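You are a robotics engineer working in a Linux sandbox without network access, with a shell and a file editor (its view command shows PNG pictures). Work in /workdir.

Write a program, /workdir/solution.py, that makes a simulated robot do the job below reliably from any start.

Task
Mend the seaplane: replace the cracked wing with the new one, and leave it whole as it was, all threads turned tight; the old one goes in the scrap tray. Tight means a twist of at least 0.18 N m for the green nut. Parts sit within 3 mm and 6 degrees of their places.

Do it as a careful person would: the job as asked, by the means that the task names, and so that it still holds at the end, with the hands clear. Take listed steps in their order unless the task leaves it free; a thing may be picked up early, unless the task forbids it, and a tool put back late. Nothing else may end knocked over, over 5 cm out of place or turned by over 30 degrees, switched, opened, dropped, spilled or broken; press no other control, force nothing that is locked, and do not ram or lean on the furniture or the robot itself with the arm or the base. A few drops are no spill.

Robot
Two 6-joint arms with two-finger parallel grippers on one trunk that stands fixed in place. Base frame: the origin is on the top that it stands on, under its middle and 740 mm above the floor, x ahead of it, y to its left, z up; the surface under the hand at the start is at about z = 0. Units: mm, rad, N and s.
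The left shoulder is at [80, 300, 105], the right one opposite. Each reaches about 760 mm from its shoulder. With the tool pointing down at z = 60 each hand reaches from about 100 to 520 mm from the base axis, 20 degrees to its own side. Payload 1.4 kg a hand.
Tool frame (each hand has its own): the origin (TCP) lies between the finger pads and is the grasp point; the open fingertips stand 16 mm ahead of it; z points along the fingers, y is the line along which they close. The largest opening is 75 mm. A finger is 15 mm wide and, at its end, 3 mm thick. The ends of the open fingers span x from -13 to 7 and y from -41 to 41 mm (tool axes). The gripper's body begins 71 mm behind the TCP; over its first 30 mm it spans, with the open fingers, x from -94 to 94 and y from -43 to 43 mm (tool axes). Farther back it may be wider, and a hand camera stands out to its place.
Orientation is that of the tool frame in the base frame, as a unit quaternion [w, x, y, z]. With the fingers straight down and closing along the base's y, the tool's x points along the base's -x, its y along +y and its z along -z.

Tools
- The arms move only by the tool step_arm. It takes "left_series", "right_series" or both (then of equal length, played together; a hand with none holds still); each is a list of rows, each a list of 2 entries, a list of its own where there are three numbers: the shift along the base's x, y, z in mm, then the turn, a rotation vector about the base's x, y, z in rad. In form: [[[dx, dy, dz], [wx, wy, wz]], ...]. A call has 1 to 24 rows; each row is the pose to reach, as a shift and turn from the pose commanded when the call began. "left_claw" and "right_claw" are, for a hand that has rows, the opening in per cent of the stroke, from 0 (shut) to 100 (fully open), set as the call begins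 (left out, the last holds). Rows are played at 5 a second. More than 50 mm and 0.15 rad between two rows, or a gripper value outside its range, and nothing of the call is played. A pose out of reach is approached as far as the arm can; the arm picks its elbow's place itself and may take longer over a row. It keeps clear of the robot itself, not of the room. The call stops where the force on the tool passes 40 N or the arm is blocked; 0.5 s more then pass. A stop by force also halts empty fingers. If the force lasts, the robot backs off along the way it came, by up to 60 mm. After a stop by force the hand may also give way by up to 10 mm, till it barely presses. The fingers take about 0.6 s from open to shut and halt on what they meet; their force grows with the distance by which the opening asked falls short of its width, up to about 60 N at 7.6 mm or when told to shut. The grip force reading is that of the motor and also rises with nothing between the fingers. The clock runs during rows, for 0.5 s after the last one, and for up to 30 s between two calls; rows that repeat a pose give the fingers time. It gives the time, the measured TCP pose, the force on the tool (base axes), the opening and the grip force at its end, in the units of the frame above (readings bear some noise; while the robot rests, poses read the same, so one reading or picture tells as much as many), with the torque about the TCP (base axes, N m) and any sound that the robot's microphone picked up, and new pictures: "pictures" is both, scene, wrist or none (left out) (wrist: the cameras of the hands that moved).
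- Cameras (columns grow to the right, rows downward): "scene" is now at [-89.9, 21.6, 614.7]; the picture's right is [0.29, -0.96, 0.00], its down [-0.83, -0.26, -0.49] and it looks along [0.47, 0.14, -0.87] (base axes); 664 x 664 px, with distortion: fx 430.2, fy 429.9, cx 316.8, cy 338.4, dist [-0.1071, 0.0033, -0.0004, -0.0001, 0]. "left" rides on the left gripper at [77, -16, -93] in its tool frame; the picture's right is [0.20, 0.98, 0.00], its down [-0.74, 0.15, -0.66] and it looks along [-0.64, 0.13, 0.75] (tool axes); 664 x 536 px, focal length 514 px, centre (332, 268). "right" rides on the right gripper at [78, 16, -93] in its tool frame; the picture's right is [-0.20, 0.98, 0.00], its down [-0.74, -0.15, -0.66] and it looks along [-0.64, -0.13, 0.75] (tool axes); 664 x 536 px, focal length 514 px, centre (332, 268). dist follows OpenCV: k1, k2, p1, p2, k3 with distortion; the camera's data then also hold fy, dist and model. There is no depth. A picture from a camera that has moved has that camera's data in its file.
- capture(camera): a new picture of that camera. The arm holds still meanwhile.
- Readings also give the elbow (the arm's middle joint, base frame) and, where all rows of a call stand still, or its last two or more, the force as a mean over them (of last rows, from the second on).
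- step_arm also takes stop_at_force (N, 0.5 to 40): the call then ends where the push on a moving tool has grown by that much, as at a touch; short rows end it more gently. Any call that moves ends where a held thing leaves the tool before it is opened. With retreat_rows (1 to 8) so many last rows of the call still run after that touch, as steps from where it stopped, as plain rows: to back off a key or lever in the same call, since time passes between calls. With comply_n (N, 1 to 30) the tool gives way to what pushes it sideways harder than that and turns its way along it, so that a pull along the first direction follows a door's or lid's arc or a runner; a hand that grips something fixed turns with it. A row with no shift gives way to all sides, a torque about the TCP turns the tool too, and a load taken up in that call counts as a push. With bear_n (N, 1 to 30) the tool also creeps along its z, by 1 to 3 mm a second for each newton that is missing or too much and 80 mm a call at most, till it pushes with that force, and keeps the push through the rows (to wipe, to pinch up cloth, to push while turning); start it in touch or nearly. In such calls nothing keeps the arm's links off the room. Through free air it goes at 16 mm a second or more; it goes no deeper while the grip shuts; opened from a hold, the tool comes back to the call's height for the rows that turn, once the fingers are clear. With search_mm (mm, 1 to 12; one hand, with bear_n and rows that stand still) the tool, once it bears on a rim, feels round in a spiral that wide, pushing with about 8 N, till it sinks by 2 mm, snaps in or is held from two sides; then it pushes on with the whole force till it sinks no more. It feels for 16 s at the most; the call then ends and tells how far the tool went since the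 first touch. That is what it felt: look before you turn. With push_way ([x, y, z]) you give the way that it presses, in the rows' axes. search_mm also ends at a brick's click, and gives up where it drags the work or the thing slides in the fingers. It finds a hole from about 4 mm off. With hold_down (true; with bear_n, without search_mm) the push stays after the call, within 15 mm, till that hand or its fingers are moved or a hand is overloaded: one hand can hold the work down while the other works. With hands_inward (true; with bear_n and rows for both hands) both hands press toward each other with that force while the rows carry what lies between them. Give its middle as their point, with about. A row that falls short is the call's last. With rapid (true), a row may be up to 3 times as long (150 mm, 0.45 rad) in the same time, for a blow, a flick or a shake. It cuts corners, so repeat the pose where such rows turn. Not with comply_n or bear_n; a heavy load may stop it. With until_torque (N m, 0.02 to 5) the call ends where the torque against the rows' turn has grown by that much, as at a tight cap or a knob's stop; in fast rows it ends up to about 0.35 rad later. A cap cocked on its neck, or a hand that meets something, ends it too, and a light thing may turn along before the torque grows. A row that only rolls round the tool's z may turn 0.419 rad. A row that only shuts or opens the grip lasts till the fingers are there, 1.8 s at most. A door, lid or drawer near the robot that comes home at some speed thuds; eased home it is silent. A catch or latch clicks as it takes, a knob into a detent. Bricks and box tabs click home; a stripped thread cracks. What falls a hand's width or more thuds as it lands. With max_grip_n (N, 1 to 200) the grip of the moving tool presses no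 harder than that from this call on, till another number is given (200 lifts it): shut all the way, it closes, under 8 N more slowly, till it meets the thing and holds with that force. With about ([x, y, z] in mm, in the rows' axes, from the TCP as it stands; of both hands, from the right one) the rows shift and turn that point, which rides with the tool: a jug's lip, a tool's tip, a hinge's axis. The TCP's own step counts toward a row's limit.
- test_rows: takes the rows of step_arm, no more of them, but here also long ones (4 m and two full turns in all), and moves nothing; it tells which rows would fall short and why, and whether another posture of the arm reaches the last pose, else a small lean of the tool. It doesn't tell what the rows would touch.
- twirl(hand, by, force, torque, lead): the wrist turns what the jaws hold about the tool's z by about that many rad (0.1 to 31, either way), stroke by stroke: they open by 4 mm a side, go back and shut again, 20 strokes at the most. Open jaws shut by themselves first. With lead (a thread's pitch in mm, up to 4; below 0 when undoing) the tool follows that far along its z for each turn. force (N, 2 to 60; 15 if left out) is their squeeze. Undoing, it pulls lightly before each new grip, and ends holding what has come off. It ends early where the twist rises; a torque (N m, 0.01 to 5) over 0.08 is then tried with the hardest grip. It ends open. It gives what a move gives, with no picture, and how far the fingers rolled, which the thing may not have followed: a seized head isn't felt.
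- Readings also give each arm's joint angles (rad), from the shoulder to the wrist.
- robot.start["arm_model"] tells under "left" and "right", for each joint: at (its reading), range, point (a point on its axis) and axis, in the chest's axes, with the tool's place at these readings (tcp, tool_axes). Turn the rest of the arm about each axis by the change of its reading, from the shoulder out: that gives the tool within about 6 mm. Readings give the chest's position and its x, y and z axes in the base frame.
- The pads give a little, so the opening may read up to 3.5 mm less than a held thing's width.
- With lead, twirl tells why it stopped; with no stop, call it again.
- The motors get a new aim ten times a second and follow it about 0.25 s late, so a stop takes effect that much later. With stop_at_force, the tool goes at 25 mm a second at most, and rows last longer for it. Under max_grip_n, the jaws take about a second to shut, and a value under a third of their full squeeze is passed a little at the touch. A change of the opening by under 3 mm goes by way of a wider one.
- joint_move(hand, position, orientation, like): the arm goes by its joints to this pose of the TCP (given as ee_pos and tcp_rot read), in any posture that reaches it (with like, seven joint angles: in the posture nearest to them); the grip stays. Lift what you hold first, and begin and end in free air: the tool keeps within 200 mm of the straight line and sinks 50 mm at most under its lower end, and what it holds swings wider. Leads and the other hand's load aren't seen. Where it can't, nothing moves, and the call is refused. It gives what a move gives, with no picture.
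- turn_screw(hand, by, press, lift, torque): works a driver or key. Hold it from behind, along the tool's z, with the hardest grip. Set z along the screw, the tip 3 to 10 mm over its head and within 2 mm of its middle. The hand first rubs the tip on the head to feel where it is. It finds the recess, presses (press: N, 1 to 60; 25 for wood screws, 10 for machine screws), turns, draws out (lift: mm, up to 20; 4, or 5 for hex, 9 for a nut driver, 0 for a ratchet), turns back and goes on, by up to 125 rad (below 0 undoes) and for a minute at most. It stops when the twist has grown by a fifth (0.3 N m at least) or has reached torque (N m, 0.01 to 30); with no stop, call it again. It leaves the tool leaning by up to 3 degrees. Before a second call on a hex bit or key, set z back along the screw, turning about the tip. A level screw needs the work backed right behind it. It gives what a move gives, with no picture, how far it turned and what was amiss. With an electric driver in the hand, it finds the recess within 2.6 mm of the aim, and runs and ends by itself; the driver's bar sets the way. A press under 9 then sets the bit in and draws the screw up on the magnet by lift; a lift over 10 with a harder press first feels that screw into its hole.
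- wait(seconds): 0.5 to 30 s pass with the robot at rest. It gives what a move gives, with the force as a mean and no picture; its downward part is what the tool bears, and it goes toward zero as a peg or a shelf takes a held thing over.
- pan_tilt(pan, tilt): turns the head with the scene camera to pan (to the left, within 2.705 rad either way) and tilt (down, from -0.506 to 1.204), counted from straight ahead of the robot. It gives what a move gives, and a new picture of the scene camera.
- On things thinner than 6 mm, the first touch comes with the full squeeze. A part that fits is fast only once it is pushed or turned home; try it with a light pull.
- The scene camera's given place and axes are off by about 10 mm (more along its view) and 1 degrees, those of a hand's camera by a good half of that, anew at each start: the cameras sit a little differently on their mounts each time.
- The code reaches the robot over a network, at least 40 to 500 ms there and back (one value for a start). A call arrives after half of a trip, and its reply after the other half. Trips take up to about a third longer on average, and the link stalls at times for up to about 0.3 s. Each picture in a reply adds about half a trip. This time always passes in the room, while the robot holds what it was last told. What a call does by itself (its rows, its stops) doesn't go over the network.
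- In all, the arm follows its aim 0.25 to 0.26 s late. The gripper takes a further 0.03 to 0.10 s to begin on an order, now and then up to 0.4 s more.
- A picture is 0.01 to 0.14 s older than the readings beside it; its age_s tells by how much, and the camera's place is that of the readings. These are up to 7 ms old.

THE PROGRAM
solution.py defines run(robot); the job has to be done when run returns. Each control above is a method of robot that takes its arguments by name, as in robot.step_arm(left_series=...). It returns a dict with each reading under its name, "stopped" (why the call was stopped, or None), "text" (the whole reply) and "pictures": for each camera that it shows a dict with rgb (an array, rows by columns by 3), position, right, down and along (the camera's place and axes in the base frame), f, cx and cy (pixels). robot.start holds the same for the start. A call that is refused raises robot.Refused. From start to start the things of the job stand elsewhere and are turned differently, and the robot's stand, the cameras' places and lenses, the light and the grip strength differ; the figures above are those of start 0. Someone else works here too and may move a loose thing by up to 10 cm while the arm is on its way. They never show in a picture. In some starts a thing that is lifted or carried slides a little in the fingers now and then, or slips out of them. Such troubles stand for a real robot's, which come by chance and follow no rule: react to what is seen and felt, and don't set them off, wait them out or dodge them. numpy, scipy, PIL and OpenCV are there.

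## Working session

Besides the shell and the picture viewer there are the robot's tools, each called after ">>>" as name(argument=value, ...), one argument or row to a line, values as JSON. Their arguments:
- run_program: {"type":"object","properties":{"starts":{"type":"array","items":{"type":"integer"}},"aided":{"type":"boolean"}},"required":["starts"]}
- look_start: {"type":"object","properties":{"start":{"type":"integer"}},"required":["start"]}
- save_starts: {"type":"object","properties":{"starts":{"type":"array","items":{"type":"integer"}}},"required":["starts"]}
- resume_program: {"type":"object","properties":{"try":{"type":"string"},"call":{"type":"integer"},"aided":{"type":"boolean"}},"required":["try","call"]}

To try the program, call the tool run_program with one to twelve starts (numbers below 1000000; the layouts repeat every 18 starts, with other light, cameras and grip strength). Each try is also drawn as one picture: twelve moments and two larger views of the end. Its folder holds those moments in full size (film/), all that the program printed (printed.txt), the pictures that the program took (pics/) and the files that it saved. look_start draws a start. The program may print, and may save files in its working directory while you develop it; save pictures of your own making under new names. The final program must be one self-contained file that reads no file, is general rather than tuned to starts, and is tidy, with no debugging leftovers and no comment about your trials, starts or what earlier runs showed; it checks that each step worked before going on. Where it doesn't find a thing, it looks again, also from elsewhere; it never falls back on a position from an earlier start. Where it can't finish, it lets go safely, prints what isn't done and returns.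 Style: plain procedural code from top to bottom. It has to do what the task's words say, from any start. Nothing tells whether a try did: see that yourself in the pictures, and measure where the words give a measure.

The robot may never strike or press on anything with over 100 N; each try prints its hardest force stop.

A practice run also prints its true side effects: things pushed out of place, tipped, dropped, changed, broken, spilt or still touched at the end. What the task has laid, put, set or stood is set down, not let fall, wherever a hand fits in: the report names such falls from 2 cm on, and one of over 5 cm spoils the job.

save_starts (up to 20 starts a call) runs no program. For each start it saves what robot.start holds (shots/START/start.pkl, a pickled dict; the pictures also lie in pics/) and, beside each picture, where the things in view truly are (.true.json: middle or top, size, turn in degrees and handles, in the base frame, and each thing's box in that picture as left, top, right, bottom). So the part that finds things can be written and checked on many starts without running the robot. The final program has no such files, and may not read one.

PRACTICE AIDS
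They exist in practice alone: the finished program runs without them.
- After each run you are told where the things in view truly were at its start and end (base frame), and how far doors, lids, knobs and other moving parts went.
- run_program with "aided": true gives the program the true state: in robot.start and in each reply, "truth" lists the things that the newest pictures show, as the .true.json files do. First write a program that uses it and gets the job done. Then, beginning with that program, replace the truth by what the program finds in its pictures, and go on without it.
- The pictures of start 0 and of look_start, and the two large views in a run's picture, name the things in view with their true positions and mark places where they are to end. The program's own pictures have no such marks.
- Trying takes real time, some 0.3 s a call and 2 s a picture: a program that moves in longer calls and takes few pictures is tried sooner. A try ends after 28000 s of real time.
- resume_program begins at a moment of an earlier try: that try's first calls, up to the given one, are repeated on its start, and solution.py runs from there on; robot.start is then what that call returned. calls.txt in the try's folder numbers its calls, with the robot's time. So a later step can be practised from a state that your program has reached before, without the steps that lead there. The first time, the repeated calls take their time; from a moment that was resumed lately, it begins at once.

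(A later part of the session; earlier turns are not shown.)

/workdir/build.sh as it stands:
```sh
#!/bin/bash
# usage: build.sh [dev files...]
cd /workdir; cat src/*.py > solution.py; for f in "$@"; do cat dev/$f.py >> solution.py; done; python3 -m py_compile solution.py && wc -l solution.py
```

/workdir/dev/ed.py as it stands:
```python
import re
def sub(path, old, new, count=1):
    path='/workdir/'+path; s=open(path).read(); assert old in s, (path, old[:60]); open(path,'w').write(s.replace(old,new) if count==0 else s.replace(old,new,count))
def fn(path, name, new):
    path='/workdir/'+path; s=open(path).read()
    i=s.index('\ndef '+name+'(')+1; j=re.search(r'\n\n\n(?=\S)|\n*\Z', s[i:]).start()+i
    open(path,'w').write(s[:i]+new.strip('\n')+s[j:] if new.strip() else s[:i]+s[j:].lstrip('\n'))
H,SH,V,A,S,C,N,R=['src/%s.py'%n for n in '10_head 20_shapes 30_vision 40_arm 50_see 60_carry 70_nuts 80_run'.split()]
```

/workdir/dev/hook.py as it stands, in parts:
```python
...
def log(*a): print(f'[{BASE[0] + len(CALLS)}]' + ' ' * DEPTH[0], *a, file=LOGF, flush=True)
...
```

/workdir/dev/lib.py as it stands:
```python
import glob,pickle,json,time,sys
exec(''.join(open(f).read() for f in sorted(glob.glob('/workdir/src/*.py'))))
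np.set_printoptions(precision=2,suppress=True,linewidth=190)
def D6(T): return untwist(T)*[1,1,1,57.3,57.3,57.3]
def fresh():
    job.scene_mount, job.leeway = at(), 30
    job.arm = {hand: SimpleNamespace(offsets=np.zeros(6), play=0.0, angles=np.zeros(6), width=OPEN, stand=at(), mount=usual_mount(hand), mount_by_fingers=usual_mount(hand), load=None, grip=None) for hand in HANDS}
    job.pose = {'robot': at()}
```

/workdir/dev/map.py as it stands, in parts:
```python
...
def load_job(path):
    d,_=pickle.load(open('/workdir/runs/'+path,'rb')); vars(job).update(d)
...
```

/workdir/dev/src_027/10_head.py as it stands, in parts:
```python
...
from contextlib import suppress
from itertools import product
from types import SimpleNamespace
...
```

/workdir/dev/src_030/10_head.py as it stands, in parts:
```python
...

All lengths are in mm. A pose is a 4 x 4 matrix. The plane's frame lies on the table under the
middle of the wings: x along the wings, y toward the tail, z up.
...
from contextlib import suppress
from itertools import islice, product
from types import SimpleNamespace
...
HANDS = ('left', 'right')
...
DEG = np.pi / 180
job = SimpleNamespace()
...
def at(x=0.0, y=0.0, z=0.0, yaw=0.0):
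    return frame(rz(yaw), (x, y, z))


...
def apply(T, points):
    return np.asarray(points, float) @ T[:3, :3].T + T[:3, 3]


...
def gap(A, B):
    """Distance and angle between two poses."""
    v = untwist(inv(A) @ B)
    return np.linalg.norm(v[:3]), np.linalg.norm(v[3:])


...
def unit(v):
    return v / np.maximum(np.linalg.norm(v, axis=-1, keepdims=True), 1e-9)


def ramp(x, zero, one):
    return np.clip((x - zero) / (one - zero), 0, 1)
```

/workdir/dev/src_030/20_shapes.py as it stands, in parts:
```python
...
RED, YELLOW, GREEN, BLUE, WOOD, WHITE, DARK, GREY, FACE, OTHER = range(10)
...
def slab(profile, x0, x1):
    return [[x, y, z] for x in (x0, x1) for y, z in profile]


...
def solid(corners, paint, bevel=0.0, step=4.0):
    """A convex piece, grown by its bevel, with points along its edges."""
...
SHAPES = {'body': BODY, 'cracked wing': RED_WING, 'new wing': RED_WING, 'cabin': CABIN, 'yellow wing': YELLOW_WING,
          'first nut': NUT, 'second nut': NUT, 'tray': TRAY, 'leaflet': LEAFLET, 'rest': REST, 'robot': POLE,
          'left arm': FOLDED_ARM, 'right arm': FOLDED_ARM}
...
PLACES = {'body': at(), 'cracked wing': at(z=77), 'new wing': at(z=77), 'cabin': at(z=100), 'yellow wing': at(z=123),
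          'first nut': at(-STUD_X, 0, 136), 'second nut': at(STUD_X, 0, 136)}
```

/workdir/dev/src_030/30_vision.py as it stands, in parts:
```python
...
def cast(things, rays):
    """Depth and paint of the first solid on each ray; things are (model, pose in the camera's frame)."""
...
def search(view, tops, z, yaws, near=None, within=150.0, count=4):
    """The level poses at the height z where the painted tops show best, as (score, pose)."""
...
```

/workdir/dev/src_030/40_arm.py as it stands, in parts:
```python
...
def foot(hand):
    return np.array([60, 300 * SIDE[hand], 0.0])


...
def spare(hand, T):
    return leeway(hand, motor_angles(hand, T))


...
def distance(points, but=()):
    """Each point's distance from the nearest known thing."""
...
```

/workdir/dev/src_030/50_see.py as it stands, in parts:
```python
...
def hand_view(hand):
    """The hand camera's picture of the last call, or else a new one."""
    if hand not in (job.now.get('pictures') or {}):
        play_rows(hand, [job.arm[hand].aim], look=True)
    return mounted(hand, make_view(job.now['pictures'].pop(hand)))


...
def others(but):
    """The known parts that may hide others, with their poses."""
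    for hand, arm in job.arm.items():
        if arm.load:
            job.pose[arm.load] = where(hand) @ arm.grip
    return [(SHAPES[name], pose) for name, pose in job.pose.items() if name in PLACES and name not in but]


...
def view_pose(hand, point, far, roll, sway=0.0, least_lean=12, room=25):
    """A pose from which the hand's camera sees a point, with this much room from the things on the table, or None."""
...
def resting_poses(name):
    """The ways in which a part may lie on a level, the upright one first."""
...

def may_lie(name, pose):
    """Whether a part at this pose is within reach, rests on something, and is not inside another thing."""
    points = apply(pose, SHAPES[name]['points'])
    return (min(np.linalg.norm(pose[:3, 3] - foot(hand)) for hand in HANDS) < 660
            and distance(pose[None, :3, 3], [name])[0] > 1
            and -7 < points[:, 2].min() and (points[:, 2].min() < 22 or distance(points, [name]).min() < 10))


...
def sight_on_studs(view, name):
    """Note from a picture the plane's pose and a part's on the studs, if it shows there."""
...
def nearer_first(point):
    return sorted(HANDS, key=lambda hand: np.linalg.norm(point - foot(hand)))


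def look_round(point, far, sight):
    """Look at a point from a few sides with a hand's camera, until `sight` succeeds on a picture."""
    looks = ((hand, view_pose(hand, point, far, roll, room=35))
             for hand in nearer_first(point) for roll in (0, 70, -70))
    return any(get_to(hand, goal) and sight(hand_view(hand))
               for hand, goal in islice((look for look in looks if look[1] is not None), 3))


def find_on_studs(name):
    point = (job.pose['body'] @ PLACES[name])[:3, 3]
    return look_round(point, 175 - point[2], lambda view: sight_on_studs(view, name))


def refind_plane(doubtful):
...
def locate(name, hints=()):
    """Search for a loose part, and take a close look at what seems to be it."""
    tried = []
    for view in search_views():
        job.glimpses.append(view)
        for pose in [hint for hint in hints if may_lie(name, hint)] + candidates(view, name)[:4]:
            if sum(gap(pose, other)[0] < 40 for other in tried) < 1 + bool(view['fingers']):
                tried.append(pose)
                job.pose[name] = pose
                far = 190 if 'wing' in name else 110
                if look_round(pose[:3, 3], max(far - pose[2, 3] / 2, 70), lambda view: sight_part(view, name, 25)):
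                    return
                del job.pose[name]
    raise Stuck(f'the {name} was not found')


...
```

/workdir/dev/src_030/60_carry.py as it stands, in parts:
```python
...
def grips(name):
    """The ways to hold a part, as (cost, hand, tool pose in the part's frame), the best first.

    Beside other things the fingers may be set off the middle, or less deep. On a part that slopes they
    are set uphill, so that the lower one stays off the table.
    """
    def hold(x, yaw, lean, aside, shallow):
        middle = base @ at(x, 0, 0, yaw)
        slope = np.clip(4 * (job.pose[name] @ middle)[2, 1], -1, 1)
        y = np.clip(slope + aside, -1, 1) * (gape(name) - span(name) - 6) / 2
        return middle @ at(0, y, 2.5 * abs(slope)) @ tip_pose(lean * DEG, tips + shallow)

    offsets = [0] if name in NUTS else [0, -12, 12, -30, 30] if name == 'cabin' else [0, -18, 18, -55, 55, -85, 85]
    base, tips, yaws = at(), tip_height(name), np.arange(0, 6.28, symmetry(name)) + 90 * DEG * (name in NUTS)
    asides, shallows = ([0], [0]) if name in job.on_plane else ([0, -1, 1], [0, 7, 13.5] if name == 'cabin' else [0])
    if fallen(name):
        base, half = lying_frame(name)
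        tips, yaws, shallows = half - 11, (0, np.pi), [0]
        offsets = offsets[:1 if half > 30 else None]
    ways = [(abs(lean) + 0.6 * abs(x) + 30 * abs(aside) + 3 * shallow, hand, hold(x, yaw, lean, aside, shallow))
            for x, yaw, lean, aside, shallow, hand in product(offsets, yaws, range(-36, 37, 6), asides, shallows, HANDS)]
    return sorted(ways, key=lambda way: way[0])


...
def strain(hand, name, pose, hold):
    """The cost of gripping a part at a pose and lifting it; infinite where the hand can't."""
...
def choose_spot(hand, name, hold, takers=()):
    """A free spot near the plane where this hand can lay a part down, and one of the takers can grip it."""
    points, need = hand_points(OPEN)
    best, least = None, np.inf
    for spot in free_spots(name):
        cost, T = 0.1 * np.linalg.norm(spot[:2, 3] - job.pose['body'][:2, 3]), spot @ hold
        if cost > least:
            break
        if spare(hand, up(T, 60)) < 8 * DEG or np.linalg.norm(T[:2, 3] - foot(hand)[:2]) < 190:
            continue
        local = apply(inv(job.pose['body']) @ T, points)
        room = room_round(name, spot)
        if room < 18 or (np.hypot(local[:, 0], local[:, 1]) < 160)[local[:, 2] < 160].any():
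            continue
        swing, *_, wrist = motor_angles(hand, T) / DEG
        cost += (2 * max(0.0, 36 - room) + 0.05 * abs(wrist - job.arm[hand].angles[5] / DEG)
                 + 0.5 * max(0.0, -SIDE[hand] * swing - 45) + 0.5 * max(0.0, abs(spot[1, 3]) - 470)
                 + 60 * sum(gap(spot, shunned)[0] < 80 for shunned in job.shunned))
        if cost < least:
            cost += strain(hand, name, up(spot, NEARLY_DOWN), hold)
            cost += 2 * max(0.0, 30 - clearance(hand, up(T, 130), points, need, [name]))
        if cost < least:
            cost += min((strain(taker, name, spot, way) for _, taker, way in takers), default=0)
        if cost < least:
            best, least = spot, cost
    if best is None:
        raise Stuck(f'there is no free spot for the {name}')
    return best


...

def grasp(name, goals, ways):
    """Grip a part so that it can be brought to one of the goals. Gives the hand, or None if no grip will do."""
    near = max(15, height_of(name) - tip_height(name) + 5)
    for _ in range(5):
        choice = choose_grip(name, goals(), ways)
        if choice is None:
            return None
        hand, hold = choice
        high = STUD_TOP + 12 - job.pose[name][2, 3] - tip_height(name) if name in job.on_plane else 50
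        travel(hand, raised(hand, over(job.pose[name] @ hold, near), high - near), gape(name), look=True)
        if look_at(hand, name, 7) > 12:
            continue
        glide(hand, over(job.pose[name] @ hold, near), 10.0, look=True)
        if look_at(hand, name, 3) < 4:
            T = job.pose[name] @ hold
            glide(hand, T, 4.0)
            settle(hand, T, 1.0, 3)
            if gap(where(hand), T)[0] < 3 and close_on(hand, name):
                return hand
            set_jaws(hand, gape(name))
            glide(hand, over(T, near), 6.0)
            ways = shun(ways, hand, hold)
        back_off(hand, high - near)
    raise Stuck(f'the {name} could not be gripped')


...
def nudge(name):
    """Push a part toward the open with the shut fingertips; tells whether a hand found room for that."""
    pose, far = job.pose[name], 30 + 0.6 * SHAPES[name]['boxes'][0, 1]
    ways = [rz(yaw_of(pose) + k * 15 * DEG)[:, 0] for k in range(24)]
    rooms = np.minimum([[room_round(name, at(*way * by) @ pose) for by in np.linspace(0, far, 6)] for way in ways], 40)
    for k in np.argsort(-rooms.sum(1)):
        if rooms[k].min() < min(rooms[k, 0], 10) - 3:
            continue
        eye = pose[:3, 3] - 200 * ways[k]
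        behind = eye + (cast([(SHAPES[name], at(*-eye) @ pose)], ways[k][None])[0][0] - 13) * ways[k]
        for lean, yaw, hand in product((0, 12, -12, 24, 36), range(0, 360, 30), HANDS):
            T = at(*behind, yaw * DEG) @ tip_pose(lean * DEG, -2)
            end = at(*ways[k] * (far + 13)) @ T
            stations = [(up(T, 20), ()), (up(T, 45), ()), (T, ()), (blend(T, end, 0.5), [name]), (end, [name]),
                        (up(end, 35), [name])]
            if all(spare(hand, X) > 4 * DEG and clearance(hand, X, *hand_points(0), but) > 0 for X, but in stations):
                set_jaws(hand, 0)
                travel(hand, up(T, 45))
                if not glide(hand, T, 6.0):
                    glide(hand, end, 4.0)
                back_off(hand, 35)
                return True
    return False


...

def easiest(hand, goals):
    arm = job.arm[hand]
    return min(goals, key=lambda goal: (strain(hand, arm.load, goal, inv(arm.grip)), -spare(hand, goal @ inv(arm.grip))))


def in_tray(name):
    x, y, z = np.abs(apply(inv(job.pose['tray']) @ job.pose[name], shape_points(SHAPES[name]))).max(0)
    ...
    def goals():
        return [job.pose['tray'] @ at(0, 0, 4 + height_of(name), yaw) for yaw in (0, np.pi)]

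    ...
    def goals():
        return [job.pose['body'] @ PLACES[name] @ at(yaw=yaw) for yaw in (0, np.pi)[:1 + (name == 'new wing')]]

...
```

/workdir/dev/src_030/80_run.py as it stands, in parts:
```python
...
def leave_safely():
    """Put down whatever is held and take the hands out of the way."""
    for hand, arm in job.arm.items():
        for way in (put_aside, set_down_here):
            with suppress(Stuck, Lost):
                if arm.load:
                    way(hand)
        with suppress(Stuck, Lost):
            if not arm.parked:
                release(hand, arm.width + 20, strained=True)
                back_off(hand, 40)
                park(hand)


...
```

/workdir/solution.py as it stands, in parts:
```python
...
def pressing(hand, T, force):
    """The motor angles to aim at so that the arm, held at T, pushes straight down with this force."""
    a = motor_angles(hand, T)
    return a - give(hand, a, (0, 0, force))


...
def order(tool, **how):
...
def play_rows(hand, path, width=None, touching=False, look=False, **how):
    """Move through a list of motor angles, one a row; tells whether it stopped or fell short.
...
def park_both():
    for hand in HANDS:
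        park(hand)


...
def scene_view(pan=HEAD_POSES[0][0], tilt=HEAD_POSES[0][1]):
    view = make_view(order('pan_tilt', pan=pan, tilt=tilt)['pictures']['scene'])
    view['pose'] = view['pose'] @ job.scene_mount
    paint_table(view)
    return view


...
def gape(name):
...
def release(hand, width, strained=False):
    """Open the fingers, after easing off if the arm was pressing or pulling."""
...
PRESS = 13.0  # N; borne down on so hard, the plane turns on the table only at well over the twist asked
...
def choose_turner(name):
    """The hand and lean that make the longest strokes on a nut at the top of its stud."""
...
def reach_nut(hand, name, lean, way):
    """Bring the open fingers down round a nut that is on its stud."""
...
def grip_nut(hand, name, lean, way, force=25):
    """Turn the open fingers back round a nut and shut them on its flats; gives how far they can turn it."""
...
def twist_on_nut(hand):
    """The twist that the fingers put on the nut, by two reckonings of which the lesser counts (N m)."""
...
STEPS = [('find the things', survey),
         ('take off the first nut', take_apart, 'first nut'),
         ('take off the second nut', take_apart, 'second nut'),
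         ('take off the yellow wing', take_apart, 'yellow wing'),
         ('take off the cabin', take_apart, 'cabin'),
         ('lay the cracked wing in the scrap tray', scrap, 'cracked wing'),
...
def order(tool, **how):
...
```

```bash
cd /workdir && cat > dev/t33.py <<'EOF'
import glob,re
for f in sorted(glob.glob('/workdir/runs/0[23]*/log.txt')):
    L=[re.sub(' +',' ',l).replace('[ ','[') for l in open(f).read().split('\n')]
    for i,l in enumerate(L):
        if re.search(r'lay_down (left|right) .* 35\. ?\]',l):
            out=[]
            for x in L[i+1:i+60]:
                if 'play_rows = ' in x:
                    m=re.search(r'\[(\S+) (\S+) (\S+) (\S+) (\S+) ?\] F.* w(\S+) err',x); out.append(f'{m.group(3)}/{m.group(5)}/w{m.group(6)}')
                if 'look_at' in x or 'lay_down RAISED' in x: out.append(x[-28:]); break
                if 'TRUTH' in x: out.append(re.sub(r".*?('cabin bloc'|'green nut'|'yellow win'|'new wing'|'cracked wi'): (\[.*?\]).*",r'\1\2',x)[:60])
            print(f.split('/')[-2],l[:45],' '.join(out[:2]),'..',' '.join(out[-9:]))
EOF
python3 dev/t33.py | cut -c1-360
```

```text
026_start78 [433] lay_down right [310. -420. 18. -90. 0.] 'cabin bloc'[(307, -420, 69, -91, 144)] 84.4/54.3/w35.6 .. 70.3/54.9/w35.6 58./55.1/w35.6 46.4/55./w35.6 41.2/55.5/w35.6 40.2/55.6/w42.1 60.1/55.8/w42.1 96.2/56.1/w42.1 96./56./w42.1 [442] look_at = 13.44 
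027_start83 [352] lay_down left [390. -40. 18. 0. 0.] [0. 'cabin bloc'[(389, -50, 66, -1, 145)] 84.7/55.4/w35.9 .. 46./54.7/w35.9 45.1/55.4/w35.9 46.8/55.3/w35.9 48.4/55.4/w42.9 62.6/55.8/w43.2 99.1/55.8/w43.2 'cabin bloc'[(389, -38, 18, -4, 180)] 99.2/55.8/w43.2 [362] look_at = 14.83 
027_start87 [447] lay_down left [410. 60. 18. -150. 0.] [ 'cabin bloc'[(399, 84, 68, -145, 38)] 89.9/53.1/w35.4 .. 67.6/54.9/w35.4 56.2/55./w35.4 51.8/56.1/w35.4 51.6/56./w42.7 73.1/57.3/w42.7 108.6/57.5/w42.7 'cabin bloc'[(414, 60, 21, -146, 90)] 108.6/57.5/w42.7 look_at RAISED Lost('cabin')
027_start87 [471] lay_down left [410. 60. 18. -150. 0.] [ 'cabin bloc'[(400, 84, 62, -146, 36)] 77.2/54.2/w35.3 .. 69.7/55.3/w35.3 57.5/55.3/w35.3 45.4/55.3/w35.3 40.2/55.8/w35.3 41.3/56.2/w42.7 62.4/57.3/w42.7 98.8/57.4/w42.7 'cabin bloc'[(392, 92, 18, -143, 0)] 98.8/57.4/w42.7
027_start89 [453] lay_down left [490. 240. 18. -60. 0.] [ 'cabin bloc'[(491, 244, 70, -56, 37)] 93.7/56.8/w34.8 .. 72.9/58.3/w34.8 60.2/58.2/w34.8 55.5/58.5/w34.8 56.3/59./w42.0 74.9/59.7/w42.0 112.1/59.7/w42.0 'cabin bloc'[(492, 238, 18, -54, 0)] 111.9/59.7/w42.0 [462] look_at = 11.38 
027_start90 [254] lay_down left [290. 420. 8. -120. 0.] [ 'green nut'[(262, 354, 8, -1, 0), (302, 415, 58, -120, 35)] 68.6/55.1/w15.5 .. 42.9/55.1/w15.5 31.4/55.1/w15.5 27.7/55.7/w15.5 29.2/55.8/w15.5 32.5/56.6/w22.5 45.7/56.2/w22.5 80.9/56.1/w22.5 'new wing'[(387, 330, 19, 33, 0)] 80.9/56.2/w22.5
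027_start90 [287] lay_down left [450. 240. 8. 90. 0.] [0. 'green nut'[(262, 354, 8, -1, 0), (462, 231, 56, 147, 35)] 70./54.9/w15.3 .. 45.5/54.3/w15.3 32.6/54.3/w15.3 27.5/54.9/w15.3 26./54.9/w22.3 41.8/54.8/w22.3 76./54.6/w22.3 'green nut'[(262, 354, 8, -1, 0), (461, 232, 8, 149, 0)] 75.8/54.6/w22.3 [297] look_at = 1.25 
027_start90 [342] lay_down right [270. -320. 18. 0. 0.] [ 'cabin bloc'[(274, -318, 70, 179, 36)] 86.7/55.3/w35.4 .. 59.8/55.7/w35.4 48.1/55.7/w35.4 43.7/55.8/w35.4 42.1/56.1/w42.7 61./56.6/w42.3 96.3/56.6/w42.3 'cabin bloc'[(275, -309, 18, -179, 0)] 96.1/56.6/w42.3 [351] look_at = 14.41 
027_start91 [332] lay_down left [330. 320. 5. -30. 0.] [0 'new wing'[(333, 315, 62, -29, 36)] 76.5/54.2/w9.6 .. 51.7/54.8/w9.6 39.4/54.8/w9.6 32.6/54.8/w9.6 32.5/54.9/w16.6 51.1/55.2/w16.6 86.5/55.1/w16.6 'new wing'[(331, 315, 5, -29, 0)] 86.4/55.1/w16.6 [341] look_at = 9.40 
027_start91 [398] lay_down right [470. -80. 18. -60. 0.]  'cabin bloc'[(473, -84, 69, -59, 40)] 94.3/53.2/w35.1 .. 73.1/56.6/w35.1 61.2/56.5/w35.1 57.6/57.6/w35.1 57.3/57.6/w42.1 76.4/58.1/w42.1 113.1/58.3/w42.1 'cabin bloc'[(504, -75, 21, -61, 90)] 112.9/58.4/w42.1 look_at RAISED Lost('cabin')
027_start91 [435] lay_down left [370. 140. 18. -120. 0.]  'cabin bloc'[(376, 144, 66, -119, 37)] 84./57./w35.4 .. 60.6/59.3/w35.4 48.9/59.2/w35.4 42.9/59.7/w35.4 42.7/59.7/w42.4 62.2/60.5/w42.3 100.1/60.9/w42.3 'cabin bloc'[(371, 144, 18, -125, 0)] 100.1/60.9/w42.3 [444] look_at = 14.23 
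028_start89 [302] lay_down right [250. -360. 18. 180. 0.] 'cabin bloc'[(265, -356, 66, -179, 35)] 84.7/54.4/w35.2 .. 48.7/55.1/w35.2 46.8/55.7/w35.2 48.1/55.6/w35.2 48.6/55.6/w42.3 66.7/56.6/w42.3 101.4/56.7/w42.3 'cabin bloc'[(265, -349, 18, -180, 0)] 101.2/56.7/w42.3 [312] look_at = 9.41 
028_start89 [419] lay_down left [350. 380. 18. 0. 0.] [0. ay_down RAISED Lost('cabin') .. ay_down RAISED Lost('cabin')
028_start89 [435] lay_down left [290. 400. 18. 0. 0.] [0. 'cabin bloc'[(294, 398, 66, 4, 145)] 83.2/55.4/w35.5 .. 61.6/56.2/w35.5 48.4/56.2/w35.5 42.5/56.6/w35.5 41.8/56.9/w42.7 60./57.5/w42.7 95.9/57.4/w42.7 'cabin bloc'[(294, 387, 18, -3, 180)] 95.9/57.4/w42.7 look_at RAISED Lost('cabin')
028_start93 [767] lay_down left [230. 400. 8. -30. 0.] [0 'green nut'[(233, 397, 58, -88, 145)] 69.3/55.4/w15.4 .. 43.9/55./w15.4 31.3/55./w15.4 26./55./w15.4 25.5/54.9/w22.8 43./55.1/w22.8 75.7/55.1/w22.8 'green nut'[(236, 396, 8, -87, 180)] 75.7/55./w22.8 [777] look_at = 2.38 
028_start95 [326] lay_down left [450. 220. 18. -120. 0.]  'cabin bloc'[(442, 223, 62, -119, 37)] 77.1/53.1/w35.1 .. 57.8/54.8/w35.1 46./54.8/w35.1 40.7/55.4/w35.1 40.6/55.3/w42.3 63.3/56.6/w42.6 100.1/56.9/w42.6 'cabin bloc'[(438, 228, 18, -120, 0)] 100./57./w42.6 [336] look_at = 13.26 
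029_start96 [316] lay_down left [250. 400. 18. 0. 0.] [0. 'cabin bloc'[(257, 393, 68, 0, 35)] 83.3/54.3/w35.4 .. 61./54.7/w35.4 49.2/54.7/w35.4 42.3/54.8/w35.4 41.6/55.2/w42.6 62.7/55.9/w42.6 98.3/55.8/w42.6 'cabin bloc'[(254, 385, 18, -1, 0)] 98.2/55.8/w42.6 [326] look_at = 11.74 
029_start96 [383] lay_down left [450. 380. 5. -60. 0.] [0 'new wing'[(452, 371, 55, 120, 144)] 73.5/54.1/w9.2 .. 54./55.1/w9.2 41.7/55.1/w9.2 35.5/55.4/w9.2 35.6/55.4/w16.2 56.6/56.7/w16.2 92.4/56.8/w16.2 'new wing'[(448, 370, 5, 119, 180)] 92.8/56.7/w16.2 [393] look_at = 8.32 
029_start96 [461] lay_down left [290. 400. 18. 60. 0.] [0 'cabin bloc'[(291, 395, 70, 59, 36)] 84.4/53.9/w35.5 .. 58.4/54.7/w35.5 45.8/54.9/w35.5 40.9/55./w35.5 40.7/55./w42.3 59.4/55.3/w42.3 94.8/55.2/w42.3 'cabin bloc'[(285, 402, 18, 59, 0)] 94.7/55.2/w42.3 [470] look_at = 11.57 
031_start123 [450] lay_down right [270. -460. 8. 180. 0.]  'green nut'[(292, -448, 58, -2, 143)] 70.3/54.5/w15.5 .. 42.8/55.7/w15.5 31.4/55.5/w15.5 26.5/55.8/w15.5 25.6/55.7/w22.4 42.3/56./w22.4 75.8/55.9/w22.4 'green nut'[(292, -448, 8, 2, 180)] 75.6/55.9/w22.4 [459] look_at = 1.85 
031_start124 [409] lay_down right [290. -280. 18. 150. 0.] 'cabin bloc'[(299, -276, 70, 151, 35)] 84.5/54.1/w35.7 .. 60./54.6/w35.7 47.8/54.6/w35.7 41.5/54.7/w35.7 40.7/54.9/w42.3 60.1/55.7/w42.3 95.3/55.5/w42.3 'cabin bloc'[(295, -288, 18, 151, 0)] 95.2/55.5/w42.3 [418] look_at = 14.09 
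031_start126 [144] lay_down right [250. -240. 8. -30. 0.]  'green nut'[(255, -240, 56, 87, 35), (239, 41, 136, -68, 0)] 67.9/55.2/w15.5 .. 44.2/55.1/w15.5 32.7/55.2/w15.5 25.6/55.2/w15.5 25.4/55.2/w22.5 43.3/55.4/w22.5 79.2/55.2/w22.5 'green nut'[(256, -244, 8, 88, 0), (239, 41, 136, -68, 0)] 79.6/55.2/w22.5 [153] look_at = 2.91 
031_start86 [368] lay_down left [490. 380. 18. -90. 0.] [ 'cabin bloc'[(477, 386, 63, 91, 37)] 79.5/53.1/w35.6 .. 59.7/55.2/w35.6 47./55.4/w35.6 41.7/56./w35.6 42./56.2/w42.2 62.2/56.7/w42.2 99.6/56.8/w42.2 'cabin bloc'[(476, 384, 18, 90, 0)] 99.5/56.8/w42.2 [378] look_at = 11.42 
031_start86 [521] lay_down right [470. -40. 18. -30. 0.]  'cabin bloc'[(466, -37, 62, 150, 143)] 77.7/53.4/w35.5 .. 58.5/55.9/w35.5 47.8/56./w35.5 41.6/56.3/w35.5 43./56.7/w42.4 63.9/57.4/w42.4 101.8/57.7/w42.4 'cabin bloc'[(467, -50, 18, 150, 180)] 101.7/57.7/w42.4 look_at RAISED Lost('cabin')
031_start94 [320] lay_down right [530. -360. 18. -90. 0.] 'cabin bloc'[(528, -366, 64, -91, 144)] 79.1/55.7/w35.2 .. 70.1/56.2/w35.2 58.3/56.2/w35.2 46.9/56.1/w35.2 43.7/56.9/w35.2 46.9/58.1/w42.5 61.9/58.1/w42.5 100.4/58.2/w42.5 'cabin bloc'[(559, -368, 21, -91, 90)] 100./58.2/w42.5
```

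```bash
cd /workdir && cat > /tmp/e.py <<'EOF'
exec(open('/workdir/dev/ed.py').read())
fn(S,'look_round','''
def share_in_sight(hand, T, name, pose):
    """How much of a part at a pose the known things leave in sight of a hand's camera, with the tool at T."""
    eye = (T @ job.arm[hand].mount)[:3, 3]
    rays = apply(pose, SHAPES[name]['points'][::3]) - eye
    depth, _ = cast([(shape, at(*-eye) @ X) for shape, X in others([name])], unit(rays))
    return np.mean(depth > np.linalg.norm(rays, axis=1) - 3)


def look_round(name, pose, far, sight):
    """Look with a hand's camera from a few sides where a part may be, until `sight` succeeds on a picture."""
    looks = []
    for sway, hand, roll in product((0, 25, -25), nearer_first(pose[:3, 3]), (0, 70, -70)):
        T = view_pose(hand, pose[:3, 3], far, roll, sway, room=35)
        if T is not None:
            looks.append((max(0.2, 1 - share_in_sight(hand, T, name, pose)), hand, T))
        if sum(hidden <= 0.2 for hidden, *_ in looks) == 3:
            break
    looks.sort(key=lambda look: look[0])
    return any(get_to(hand, T) and sight(hand_view(hand)) for _, hand, T in looks[:3])
''')
fn(S,'find_on_studs','''
def find_on_studs(name):
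    place = job.pose['body'] @ PLACES[name]
    return look_round(name, place, 175 - place[2, 3], lambda view: sight_on_studs(view, name))
''')
sub(S,"look_round(pose[:3, 3], max(far","look_round(name, pose, max(far")
sub(H,"from itertools import islice, product","from itertools import product")
sub(S,'''def may_lie(name, pose):''','''def outreach(pose):
    """How far a pose is from the foot of the nearer arm."""
    return min(np.linalg.norm(pose[:3, 3] - foot(hand)) for hand in HANDS)


def may_lie(name, pose):''')
sub(S,'''    return (min(np.linalg.norm(pose[:3, 3] - foot(hand)) for hand in HANDS) < 660
            and distance(pose[None, :3, 3], [name])[0] > 1
''','''    return (outreach(pose) < 660 and distance(pose[None, :3, 3], [name])[0] > 1
''')
sub(C,'''                 + 60 * sum(gap(spot''','''                 + 0.5 * max(0.0, outreach(spot) - 400) + 60 * sum(gap(spot''')
sub(C,'''    """Push a part toward the open with the shut fingertips; tells whether a hand found room for that."""''',
'''    """Push a part toward open room in easy reach with the shut fingertips; tells whether a hand could do that."""''')
sub(C,'''    for k in np.argsort(-rooms.sum(1)):
        if rooms[k].min() < min(rooms[k, 0], 10) - 3:
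''','''    awkward = np.array([max(0.0, abs(outreach(at(*way * far) @ pose) - 310) - 100) for way in ways])
    for k in np.argsort(3 * awkward - rooms.sum(1)):
        if rooms[k].min() < min(rooms[k, 0], 10) - 3 or awkward[k] > max(40, awkward.mean()):
''')
EOF
python3 /tmp/e.py; grep -n islice src/*.py; cat dev/map.py | head -20; cat > dev/t34.py <<'EOF'
exec(open('/workdir/dev/map.py').read().split("if __name__")[0])
load_job('031_start126/jobX.pkl')
job.pose['first nut']=job.pose['body']@at(27,-55,8)
def get_to(h,T,w=75): print(h,T[:3,3],round(share_in_sight(h,T,name,pose),2)); return False
for name,pose in [('first nut',job.pose['first nut']),('first nut',job.pose['body']@PLACES['first nut']),('first nut',job.pose['body']@at(-17,92,8))]:
    t=time.time(); look_round(name,pose,110,None); print(time.time()-t)
load_job('031_start94/jobX.pkl')
def set_jaws(*a): pass
def travel(h,T): print('from',h,T[:3,3])
def glide(h,T,*a): print('to',T[:3,3])
def back_off(*a): pass
for p in [(556,-361),(611,-376),(662,-352)]:
    job.pose['cabin']=at(*p,0,-90*DEG)@resting_poses('cabin')[1]; t=time.time(); print(nudge('cabin'),time.time()-t)
EOF
python3 dev/t34.py
```

```text
exec(open('/workdir/dev/lib.py').read())
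def load_job(path):
    d,_=pickle.load(open('/workdir/runs/'+path,'rb')); vars(job).update(d)
def draw_map(extra=()):
    im=cv2.cvtColor(np.clip(job.room*4+60*(job.room>0),0,200).astype(np.uint8),cv2.COLOR_GRAY2BGR)
    def box(shape,T,col):
        for x0,x1,y0,y1,_,_ in shape['boxes']:
            p=apply(T,[[x0,y0,0],[x1,y0,0],[x1,y1,0],[x0,y1,0]])[:,:2]
            cv2.polylines(im,[((p-[AREA[0],AREA[2]])/CELL).astype(np.int32)],True,col,1)
    for n,T in job.pose.items(): box(SHAPES[n],T,(0,255,0) if n in NUTS else (0,255,255) if n=='yellow wing' else (255,128,0) if n=='cabin' else (0,0,255))
    for n,T in extra: box(SHAPES[n],T,(255,0,255))
    return np.ascontiguousarray(im.transpose(1,0,2)[::-1,::-1])
right [173.27 -25.02 146.71] 0.92
right [188.   -26.27 173.22] 0.83
right [139.2  -70.71  91.17] 1.0
0.16038227081298828
left [170.01 144.42 230.39] 0.94
left [163.71 128.92 234.4 ] 1.0
left [186.73 145.2  234.4 ] 1.0
0.017421483993530273
left [247.45 164.01 180.95] 1.0
left [267.74 166.7  158.55] 1.0
left [291.13 205.42 128.99] 1.0
1.4312372207641602
False 0.3200104236602783
False 0.2989928722381592
False 0.20058965682983398
```

```bash
cd /workdir && cat > dev/again.py <<'EOF'


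# ---- dev: grip each tight nut anew and see at what twist it moves on
def again(name):
    hand, lean = choose_turner(name); reach_nut(hand, name, lean, -1)
    arm, step = job.arm[hand], 3 * DEG
    ahead = grip_nut(hand, name, lean, -1, force=200); nut = job.pose[name]
    play_rows(hand, [pressing(hand, nut @ inv(arm.grip), PRESS * k / 4) for k in (1, 2, 3)], touching=True)
    for turned in np.arange(0, 31 * DEG, step):
        play_rows(hand, [pressing(hand, nut @ at(yaw=-turned) @ inv(arm.grip), PRESS)], touching=True, look=True)
        tw = twist_on_nut(hand); r = order('pan_tilt', pan=0.0, tilt=1.05)
        T = {}
        for t in r['truth']:
            if 'centre' in t: T.setdefault(t['name'], []).append(t)
        log('AGAIN', name, f'{turned / DEG:.0f} twist {tw:.2f}', LAST.get('seaplane body'), LAST.get('green nut'))
    release(hand, gape(name), strained=True); back_off(hand, 30); park_both(); scene_view()
    log('AGAIN end', LAST.get('seaplane body'), LAST.get('green nut'))
STEPS += [('a', again, 'first nut'), ('b', again, 'second nut')]
EOF
cat > dev/unused.py <<'EOF'
import ast,re
s=open('/workdir/solution.py').read(); t=ast.parse(s)
names=[n.name for n in t.body if isinstance(n,(ast.FunctionDef,ast.ClassDef))]
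for n in t.body:
    if isinstance(n,ast.Assign): names+=[x.id for tt in n.targets for x in ast.walk(tt) if isinstance(x,ast.Name)]
    if isinstance(n,(ast.Import,ast.ImportFrom)): names+=[a.asname or a.name for a in n.names]
used={x.id for x in ast.walk(t) if isinstance(x,ast.Name) and isinstance(x.ctx,ast.Load)}
print('unused',[n for n in names if n not in used])
import builtins
for f in ast.walk(t):
    if isinstance(f,ast.FunctionDef):
        st={x.id for x in ast.walk(f) if isinstance(x,ast.Name) and isinstance(x.ctx,ast.Store)}|{a.arg for a in f.args.args}
        ld={x.id for x in ast.walk(f) if isinstance(x,ast.Name) and isinstance(x.ctx,ast.Load)}
        if st-ld-{'_'}: print(f.name,'unused locals',st-ld-{'_'})
allst={x.id for x in ast.walk(t) if isinstance(x,ast.Name) and isinstance(x.ctx,ast.Store)}|{x.arg for x in ast.walk(t) if isinstance(x,ast.arg)}|{x.name for x in ast.walk(t) if isinstance(x,(ast.FunctionDef,ast.ExceptHandler))}
print('undefined',used-allst-set(names)-set(dir(builtins)))
for i,l in enumerate(s.split('\n')):
    if len(l)>120: print(i+1,len(l),l.strip()[:150])
print('triple blanks',len(re.findall(r'\n\n\n\n',s)), 'section heads',re.findall(r'(\n*)# -----',s))
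EOF
./build.sh && python3 dev/unused.py
```

```text
2219 solution.py
unused []
undefined set()
219 121 solid(slab([[-61.6, 37], [-61.6, 69], [145, 69], [145, 58.5], [39.5, 37]], -16.65, 16.65), WOOD, 3.2, 6.0),
283 124 GREEN: greenish * ramp(hue, 160, 140) * ramp(val + 0.09 * ramp(sat, 0.4, 0.55) * ramp(hue, 70, 85), 0.07, 0.14)
443 125 return SimpleNamespace(pose=view['pose'] @ poses[0], places=poses[1:], count=count, share=count / expected, hidden=False)
1348 121 for x, yaw, lean, aside, shallow, hand in product(offsets, yaws, range(-36, 37, 6), asides, shallows, HANDS)]
1449 122 + 0.5 * max(0.0, outreach(spot) - 400) + 60 * sum(gap(spot, shunned)[0] < 80 for shunned in job.shunned))
1849 121 return min(goals, key=lambda goal: (strain(hand, arm.load, goal, inv(arm.grip)), -spare(hand, goal @ inv(arm.grip))))
triple blanks 0 section heads ['\n\n\n', '\n\n\n', '\n\n\n', '\n\n\n', '\n\n\n', '\n\n\n', '\n\n\n', '\n\n\n', '\n\n\n']
```

```bash
cd /workdir && cat > /tmp/e.py <<'EOF'
exec(open('/workdir/dev/ed.py').read())
sub(H,'''All lengths are in mm.''','''The things are found by fitting models of them to the edges in the pictures. A few looks at the plane
first show where the hands and their cameras truly are. Every grip, lift and placing is checked by
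the jaws' opening, by how far the arm got, or by a new picture; a lost part is searched for.

All lengths are in mm.''')
sub(SH,'''              solid(slab([[-61.6, 37], [-61.6, 69], [145, 69], [145, 58.5], [39.5, 37]], -16.65, 16.65), WOOD, 3.2, 6.0),''',
'''              solid(slab([[-61.6, 37], [-61.6, 69], [145, 69], [145, 58.5], [39.5, 37]], -16.65, 16.65), WOOD, 3.2, 6),''')
sub(V,'''             GREEN: greenish * ramp(hue, 160, 140) * ramp(val + 0.09 * ramp(sat, 0.4, 0.55) * ramp(hue, 70, 85), 0.07, 0.14)
''','''             GREEN: greenish * ramp(hue, 160, 140)
             * ramp(val + 0.09 * ramp(sat, 0.4, 0.55) * ramp(hue, 70, 85), 0.07, 0.14)
''')
sub(V,'''    return SimpleNamespace(pose=view['pose'] @ poses[0], places=poses[1:], count=count, share=count / expected, hidden=False)''',
'''    return SimpleNamespace(pose=view['pose'] @ poses[0], places=poses[1:], count=count, share=count / expected,
                           hidden=False)''')
sub(C,'''    ways = [(abs(lean) + 0.6 * abs(x) + 30 * abs(aside) + 3 * shallow, hand, hold(x, yaw, lean, aside, shallow))
            for x, yaw, lean, aside, shallow, hand in product(offsets, yaws, range(-36, 37, 6), asides, shallows, HANDS)]
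''','''    ways = [(abs(lean) + 0.6 * abs(x) + 30 * abs(aside) + 3 * shallow, hand, hold(x, yaw, lean, aside, shallow))
            for x, yaw, lean, aside, shallow in product(offsets, yaws, range(-36, 37, 6), asides, shallows)
            for hand in HANDS]
''')
sub(C,'''                 + 0.5 * max(0.0, outreach(spot) - 400) + 60 * sum(gap(spot, shunned)[0] < 80 for shunned in job.shunned))''',
'''                 + 0.5 * max(0.0, outreach(spot) - 400) + 60 * sum(gap(spot, bad)[0] < 80 for bad in job.shunned))''')
fn(C,'easiest','''
def easiest(hand, goals):
    """The goal to which the hand brings its part most easily."""
    name, hold = job.arm[hand].load, inv(job.arm[hand].grip)
    return min(goals, key=lambda goal: (strain(hand, name, goal, hold), -spare(hand, goal @ hold)))
''')
sub(R,"suppress(Stuck, Lost)","suppress(Exception)",0)
EOF
python3 /tmp/e.py; ./build.sh && python3 dev/unused.py; grep -n "list," src/*.py | cut -c1-140; ./build.sh hook again
```

```text
2227 solution.py
unused []
undefined set()
triple blanks 0 section heads ['\n\n\n', '\n\n\n', '\n\n\n', '\n\n\n', '\n\n\n', '\n\n\n', '\n\n\n', '\n\n\n', '\n\n\n']
src/60_carry.py:465:    put_aside(take_for(name, list, grips(name)))
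src/60_carry.py:487:                put_aside(take_for(name, list, grips(name)))
src/60_carry.py:534:            put_aside(take_for(name, list, grips(name)))
src/60_carry.py:543:        hand = take(name, list, grips(name))
src/70_nuts.py:132:    take_for(name, list, [(0, hand, at(yaw=k * 60 * DEG) @ hold) for k in range(6)])
2329 solution.py
```

```bash
cd /workdir && cat > /tmp/e.py <<'EOF'
exec(open('/workdir/dev/ed.py').read())
sub(C,"name, list,","name, anywhere,",0); sub(N,"name, list,","name, anywhere,",0)
sub(C,'''def grasp(name, goals, ways):
    """Grip a part so that it can be brought to one of the goals. Gives the hand, or None if no grip will do."""''',
'''def anywhere():
    """The goals of a part that has no set place to go to."""
    return []


def grasp(name, goals, ways):
    """Grip a part so that it can be brought to one of goals(). Gives the hand, or None if no grip will do."""''')
EOF
python3 /tmp/e.py; ./build.sh && python3 dev/unused.py; ./build.sh hook again
```

```text
2232 solution.py
unused []
undefined set()
triple blanks 0 section heads ['\n\n\n', '\n\n\n', '\n\n\n', '\n\n\n', '\n\n\n', '\n\n\n', '\n\n\n', '\n\n\n', '\n\n\n']
2334 solution.py
```

>>> run_program(
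  starts=[129,131,133,139,111,114],
  aided=true,
)

```text
start 129: the program ran to its end; ended at 1511 s after 793 calls; force stops 0; side effects: none; picture: runs/032_start129/film.png
truly, at the start (base frame, mm): seaplane body middle [321.0, 38.0, 70.0], turned -79.0 degrees; new wing middle [380.0, 294.0, 19.0], turned 0.0 degrees; cabin block middle [289.0, 31.0, 100.0], turned -79.0 degrees; yellow wing middle [289.0, 31.0, 123.0], turned -79.0 degrees; green nut middle [282.0, 64.0, 136.0], turned -79.0 degrees; green nut middle [295.0, -1.0, 136.0], turned -79.0 degrees; cracked wing middle [289.0, 31.0, 77.0], turned -79.0 degrees; scrap top [355.0, -170.0, 4.0], turned -90.0 degrees; wing rest middle [380.0, 294.0, 7.0], turned -90.0 degrees; scrap tray middle [355.0, -170.0, 14.0], turned -90.0 degrees; seaplane leaflet middle [654.0, -31.0, 133.0], turned -88.0 degrees
truly, at the end (base frame, mm): seaplane body middle [305.0, 0.0, 70.0], turned -139.0 degrees; new wing middle [283.0, 25.0, 77.0], turned -140.0 degrees; cabin block middle [283.0, 25.0, 100.0], turned -140.0 degrees; yellow wing middle [283.0, 26.0, 123.0], turned -140.0 degrees; green nut middle [308.0, 47.0, 136.0], turned 176.0 degrees; green nut middle [258.0, 4.0, 136.0], turned -133.0 degrees; cracked wing middle [361.0, -168.0, 9.0], turned 180.0 degrees; scrap top [355.0, -170.0, 4.0], turned -90.0 degrees; wing rest middle [380.0, 294.0, 7.0], turned -90.0 degrees; scrap tray middle [355.0, -170.0, 14.0], turned -90.0 degrees

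start 131: the program ran to its end; ended at 1789 s after 844 calls; force stops 0; side effects: none; picture: runs/032_start131/film.png
truly, at the start (base frame, mm): seaplane body middle [333.0, -14.0, 70.0], turned -112.0 degrees; new wing middle [229.0, 175.0, 19.0], turned 2.0 degrees; cabin block middle [302.0, -1.0, 100.0], turned -112.0 degrees; yellow wing middle [302.0, -1.0, 123.0], turned -112.0 degrees; green nut middle [315.0, 29.0, 136.0], turned -112.0 degrees; green nut middle [290.0, -32.0, 136.0], turned -112.0 degrees; cracked wing middle [302.0, -1.0, 77.0], turned -112.0 degrees; scrap top [355.0, -270.0, 4.0], turned -90.0 degrees; scrap tray middle [355.0, -270.0, 14.0], turned -90.0 degrees; wing rest middle [229.0, 175.0, 7.0], turned -88.0 degrees; seaplane leaflet middle [625.0, 29.0, 133.0], turned -88.0 degrees
truly, at the end (base frame, mm): seaplane body middle [308.0, -30.0, 70.0], turned -164.0 degrees; new wing middle [299.0, 2.0, 77.0], turned -165.0 degrees; cabin block middle [299.0, 2.0, 100.0], turned -166.0 degrees; yellow wing middle [299.0, 3.0, 123.0], turned -164.0 degrees; green nut middle [331.0, 11.0, 136.0], turned -62.0 degrees; green nut middle [267.0, -7.0, 136.0], turned -9.0 degrees; cracked wing middle [361.0, -269.0, 9.0], turned 178.0 degrees; scrap top [355.0, -268.0, 4.0], turned -90.0 degrees; scrap tray middle [355.0, -268.0, 14.0], turned -90.0 degrees; wing rest middle [229.0, 175.0, 7.0], turned -88.0 degrees

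start 133: the program ran to its end; ended at 1587 s after 811 calls; force stops 0; side effects: none; picture: runs/032_start133/film.png
truly, at the start (base frame, mm): seaplane body middle [349.0, 31.0, 70.0], turned -63.0 degrees; new wing middle [294.0, 267.0, 19.0], turned -14.0 degrees; cabin block middle [319.0, 16.0, 100.0], turned -63.0 degrees; yellow wing middle [319.0, 16.0, 123.0], turned -63.0 degrees; green nut middle [304.0, 46.0, 136.0], turned -63.0 degrees; green nut middle [334.0, -13.0, 136.0], turned -63.0 degrees; cracked wing middle [319.0, 16.0, 77.0], turned -63.0 degrees; scrap top [355.0, -170.0, 4.0], turned -90.0 degrees; wing rest middle [294.0, 267.0, 7.0], turned -104.0 degrees; scrap tray middle [355.0, -170.0, 14.0], turned -90.0 degrees; seaplane leaflet middle [638.0, 88.0, 133.0], turned -89.0 degrees
truly, at the end (base frame, mm): seaplane body middle [339.0, -9.0, 70.0], turned -123.0 degrees; new wing middle [311.0, 9.0, 77.0], turned -123.0 degrees; cabin block middle [311.0, 9.0, 100.0], turned -123.0 degrees; yellow wing middle [310.0, 9.0, 123.0], turned -122.0 degrees; green nut middle [328.0, 37.0, 136.0], turned -71.0 degrees; green nut middle [293.0, -19.0, 136.0], turned -17.0 degrees; cracked wing middle [366.0, -165.0, 9.0], turned 0.0 degrees; scrap top [355.0, -164.0, 4.0], turned -90.0 degrees; wing rest middle [294.0, 267.0, 7.0], turned -104.0 degrees; scrap tray middle [355.0, -164.0, 14.0], turned -90.0 degrees

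start 139: the program ran to its end; ended at 1622 s after 800 calls; force stops 0; side effects: none; picture: runs/032_start139/film.png
truly, at the start (base frame, mm): seaplane body middle [334.0, 79.0, 70.0], turned -95.0 degrees; new wing middle [271.0, 227.0, 19.0], turned 5.0 degrees; cabin block middle [301.0, 82.0, 100.0], turned -95.0 degrees; yellow wing middle [301.0, 82.0, 123.0], turned -95.0 degrees; green nut middle [304.0, 115.0, 136.0], turned -95.0 degrees; green nut middle [298.0, 50.0, 136.0], turned -95.0 degrees; cracked wing middle [301.0, 82.0, 77.0], turned -95.0 degrees; scrap top [355.0, -170.0, 4.0], turned -90.0 degrees; scrap tray middle [355.0, -170.0, 14.0], turned -90.0 degrees; wing rest middle [271.0, 227.0, 7.0], turned -85.0 degrees; seaplane leaflet middle [614.0, 165.0, 133.0], turned -98.0 degrees
truly, at the end (base frame, mm): seaplane body middle [313.0, 60.0, 70.0], turned -149.0 degrees; new wing middle [295.0, 88.0, 77.0], turned -150.0 degrees; cabin block middle [296.0, 88.0, 100.0], turned -150.0 degrees; yellow wing middle [295.0, 89.0, 123.0], turned -149.0 degrees; green nut middle [324.0, 106.0, 136.0], turned -173.0 degrees; green nut middle [267.0, 72.0, 136.0], turned -99.0 degrees; cracked wing middle [359.0, -169.0, 9.0], turned 179.0 degrees; scrap top [355.0, -170.0, 4.0], turned -90.0 degrees; wing rest middle [271.0, 227.0, 7.0], turned -85.0 degrees; scrap tray middle [355.0, -170.0, 14.0], turned -90.0 degrees

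start 111: the program ran to its end; ended at 1575 s after 802 calls; force stops 0; side effects: none; picture: runs/032_start111/film.png
truly, at the start (base frame, mm): seaplane body middle [321.0, 38.0, 70.0], turned -79.0 degrees; new wing middle [380.0, 294.0, 19.0], turned 0.0 degrees; cabin block middle [289.0, 31.0, 100.0], turned -79.0 degrees; yellow wing middle [289.0, 31.0, 123.0], turned -79.0 degrees; green nut middle [282.0, 64.0, 136.0], turned -79.0 degrees; green nut middle [295.0, -1.0, 136.0], turned -79.0 degrees; cracked wing middle [289.0, 31.0, 77.0], turned -79.0 degrees; scrap top [355.0, -170.0, 4.0], turned -90.0 degrees; wing rest middle [380.0, 294.0, 7.0], turned -90.0 degrees; scrap tray middle [355.0, -170.0, 14.0], turned -90.0 degrees; seaplane leaflet middle [654.0, -31.0, 133.0], turned -88.0 degrees
truly, at the end (base frame, mm): seaplane body middle [314.0, 11.0, 70.0], turned -127.0 degrees; new wing middle [288.0, 31.0, 77.0], turned -128.0 degrees; cabin block middle [287.0, 31.0, 100.0], turned -127.0 degrees; yellow wing middle [287.0, 32.0, 123.0], turned -127.0 degrees; green nut middle [307.0, 58.0, 136.0], turned -164.0 degrees; green nut middle [268.0, 5.0, 136.0], turned -121.0 degrees; cracked wing middle [363.0, -172.0, 9.0], turned 179.0 degrees; scrap top [355.0, -170.0, 4.0], turned -90.0 degrees; wing rest middle [380.0, 294.0, 7.0], turned -90.0 degrees; scrap tray middle [355.0, -170.0, 14.0], turned -90.0 degrees

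start 114: the program ran to its end; ended at 1547 s after 752 calls; force stops 0; side effects: none; picture: runs/032_start114/film.png
truly, at the start (base frame, mm): seaplane body middle [251.0, 22.0, 70.0], turned -93.0 degrees; new wing middle [248.0, 197.0, 19.0], turned -21.0 degrees; cabin block middle [217.0, 24.0, 100.0], turned -93.0 degrees; yellow wing middle [217.0, 24.0, 123.0], turned -93.0 degrees; green nut middle [219.0, 57.0, 136.0], turned -93.0 degrees; green nut middle [215.0, -9.0, 136.0], turned -93.0 degrees; cracked wing middle [217.0, 24.0, 77.0], turned -93.0 degrees; scrap top [355.0, -270.0, 4.0], turned -90.0 degrees; scrap tray middle [355.0, -270.0, 14.0], turned -90.0 degrees; wing rest middle [248.0, 197.0, 7.0], turned -111.0 degrees; seaplane leaflet middle [642.0, -26.0, 133.0], turned -89.0 degrees
truly, at the end (base frame, mm): seaplane body middle [232.0, -9.0, 70.0], turned -146.0 degrees; new wing middle [214.0, 19.0, 77.0], turned -146.0 degrees; cabin block middle [214.0, 19.0, 100.0], turned -147.0 degrees; yellow wing middle [213.0, 19.0, 123.0], turned -145.0 degrees; green nut middle [240.0, 38.0, 136.0], turned -53.0 degrees; green nut middle [186.0, 0.0, 136.0], turned -68.0 degrees; cracked wing middle [362.0, -270.0, 9.0], turned 179.0 degrees; scrap top [355.0, -270.0, 4.0], turned -90.0 degrees; scrap tray middle [355.0, -270.0, 14.0], turned -90.0 degrees; wing rest middle [248.0, 197.0, 7.0], turned -111.0 degrees
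```

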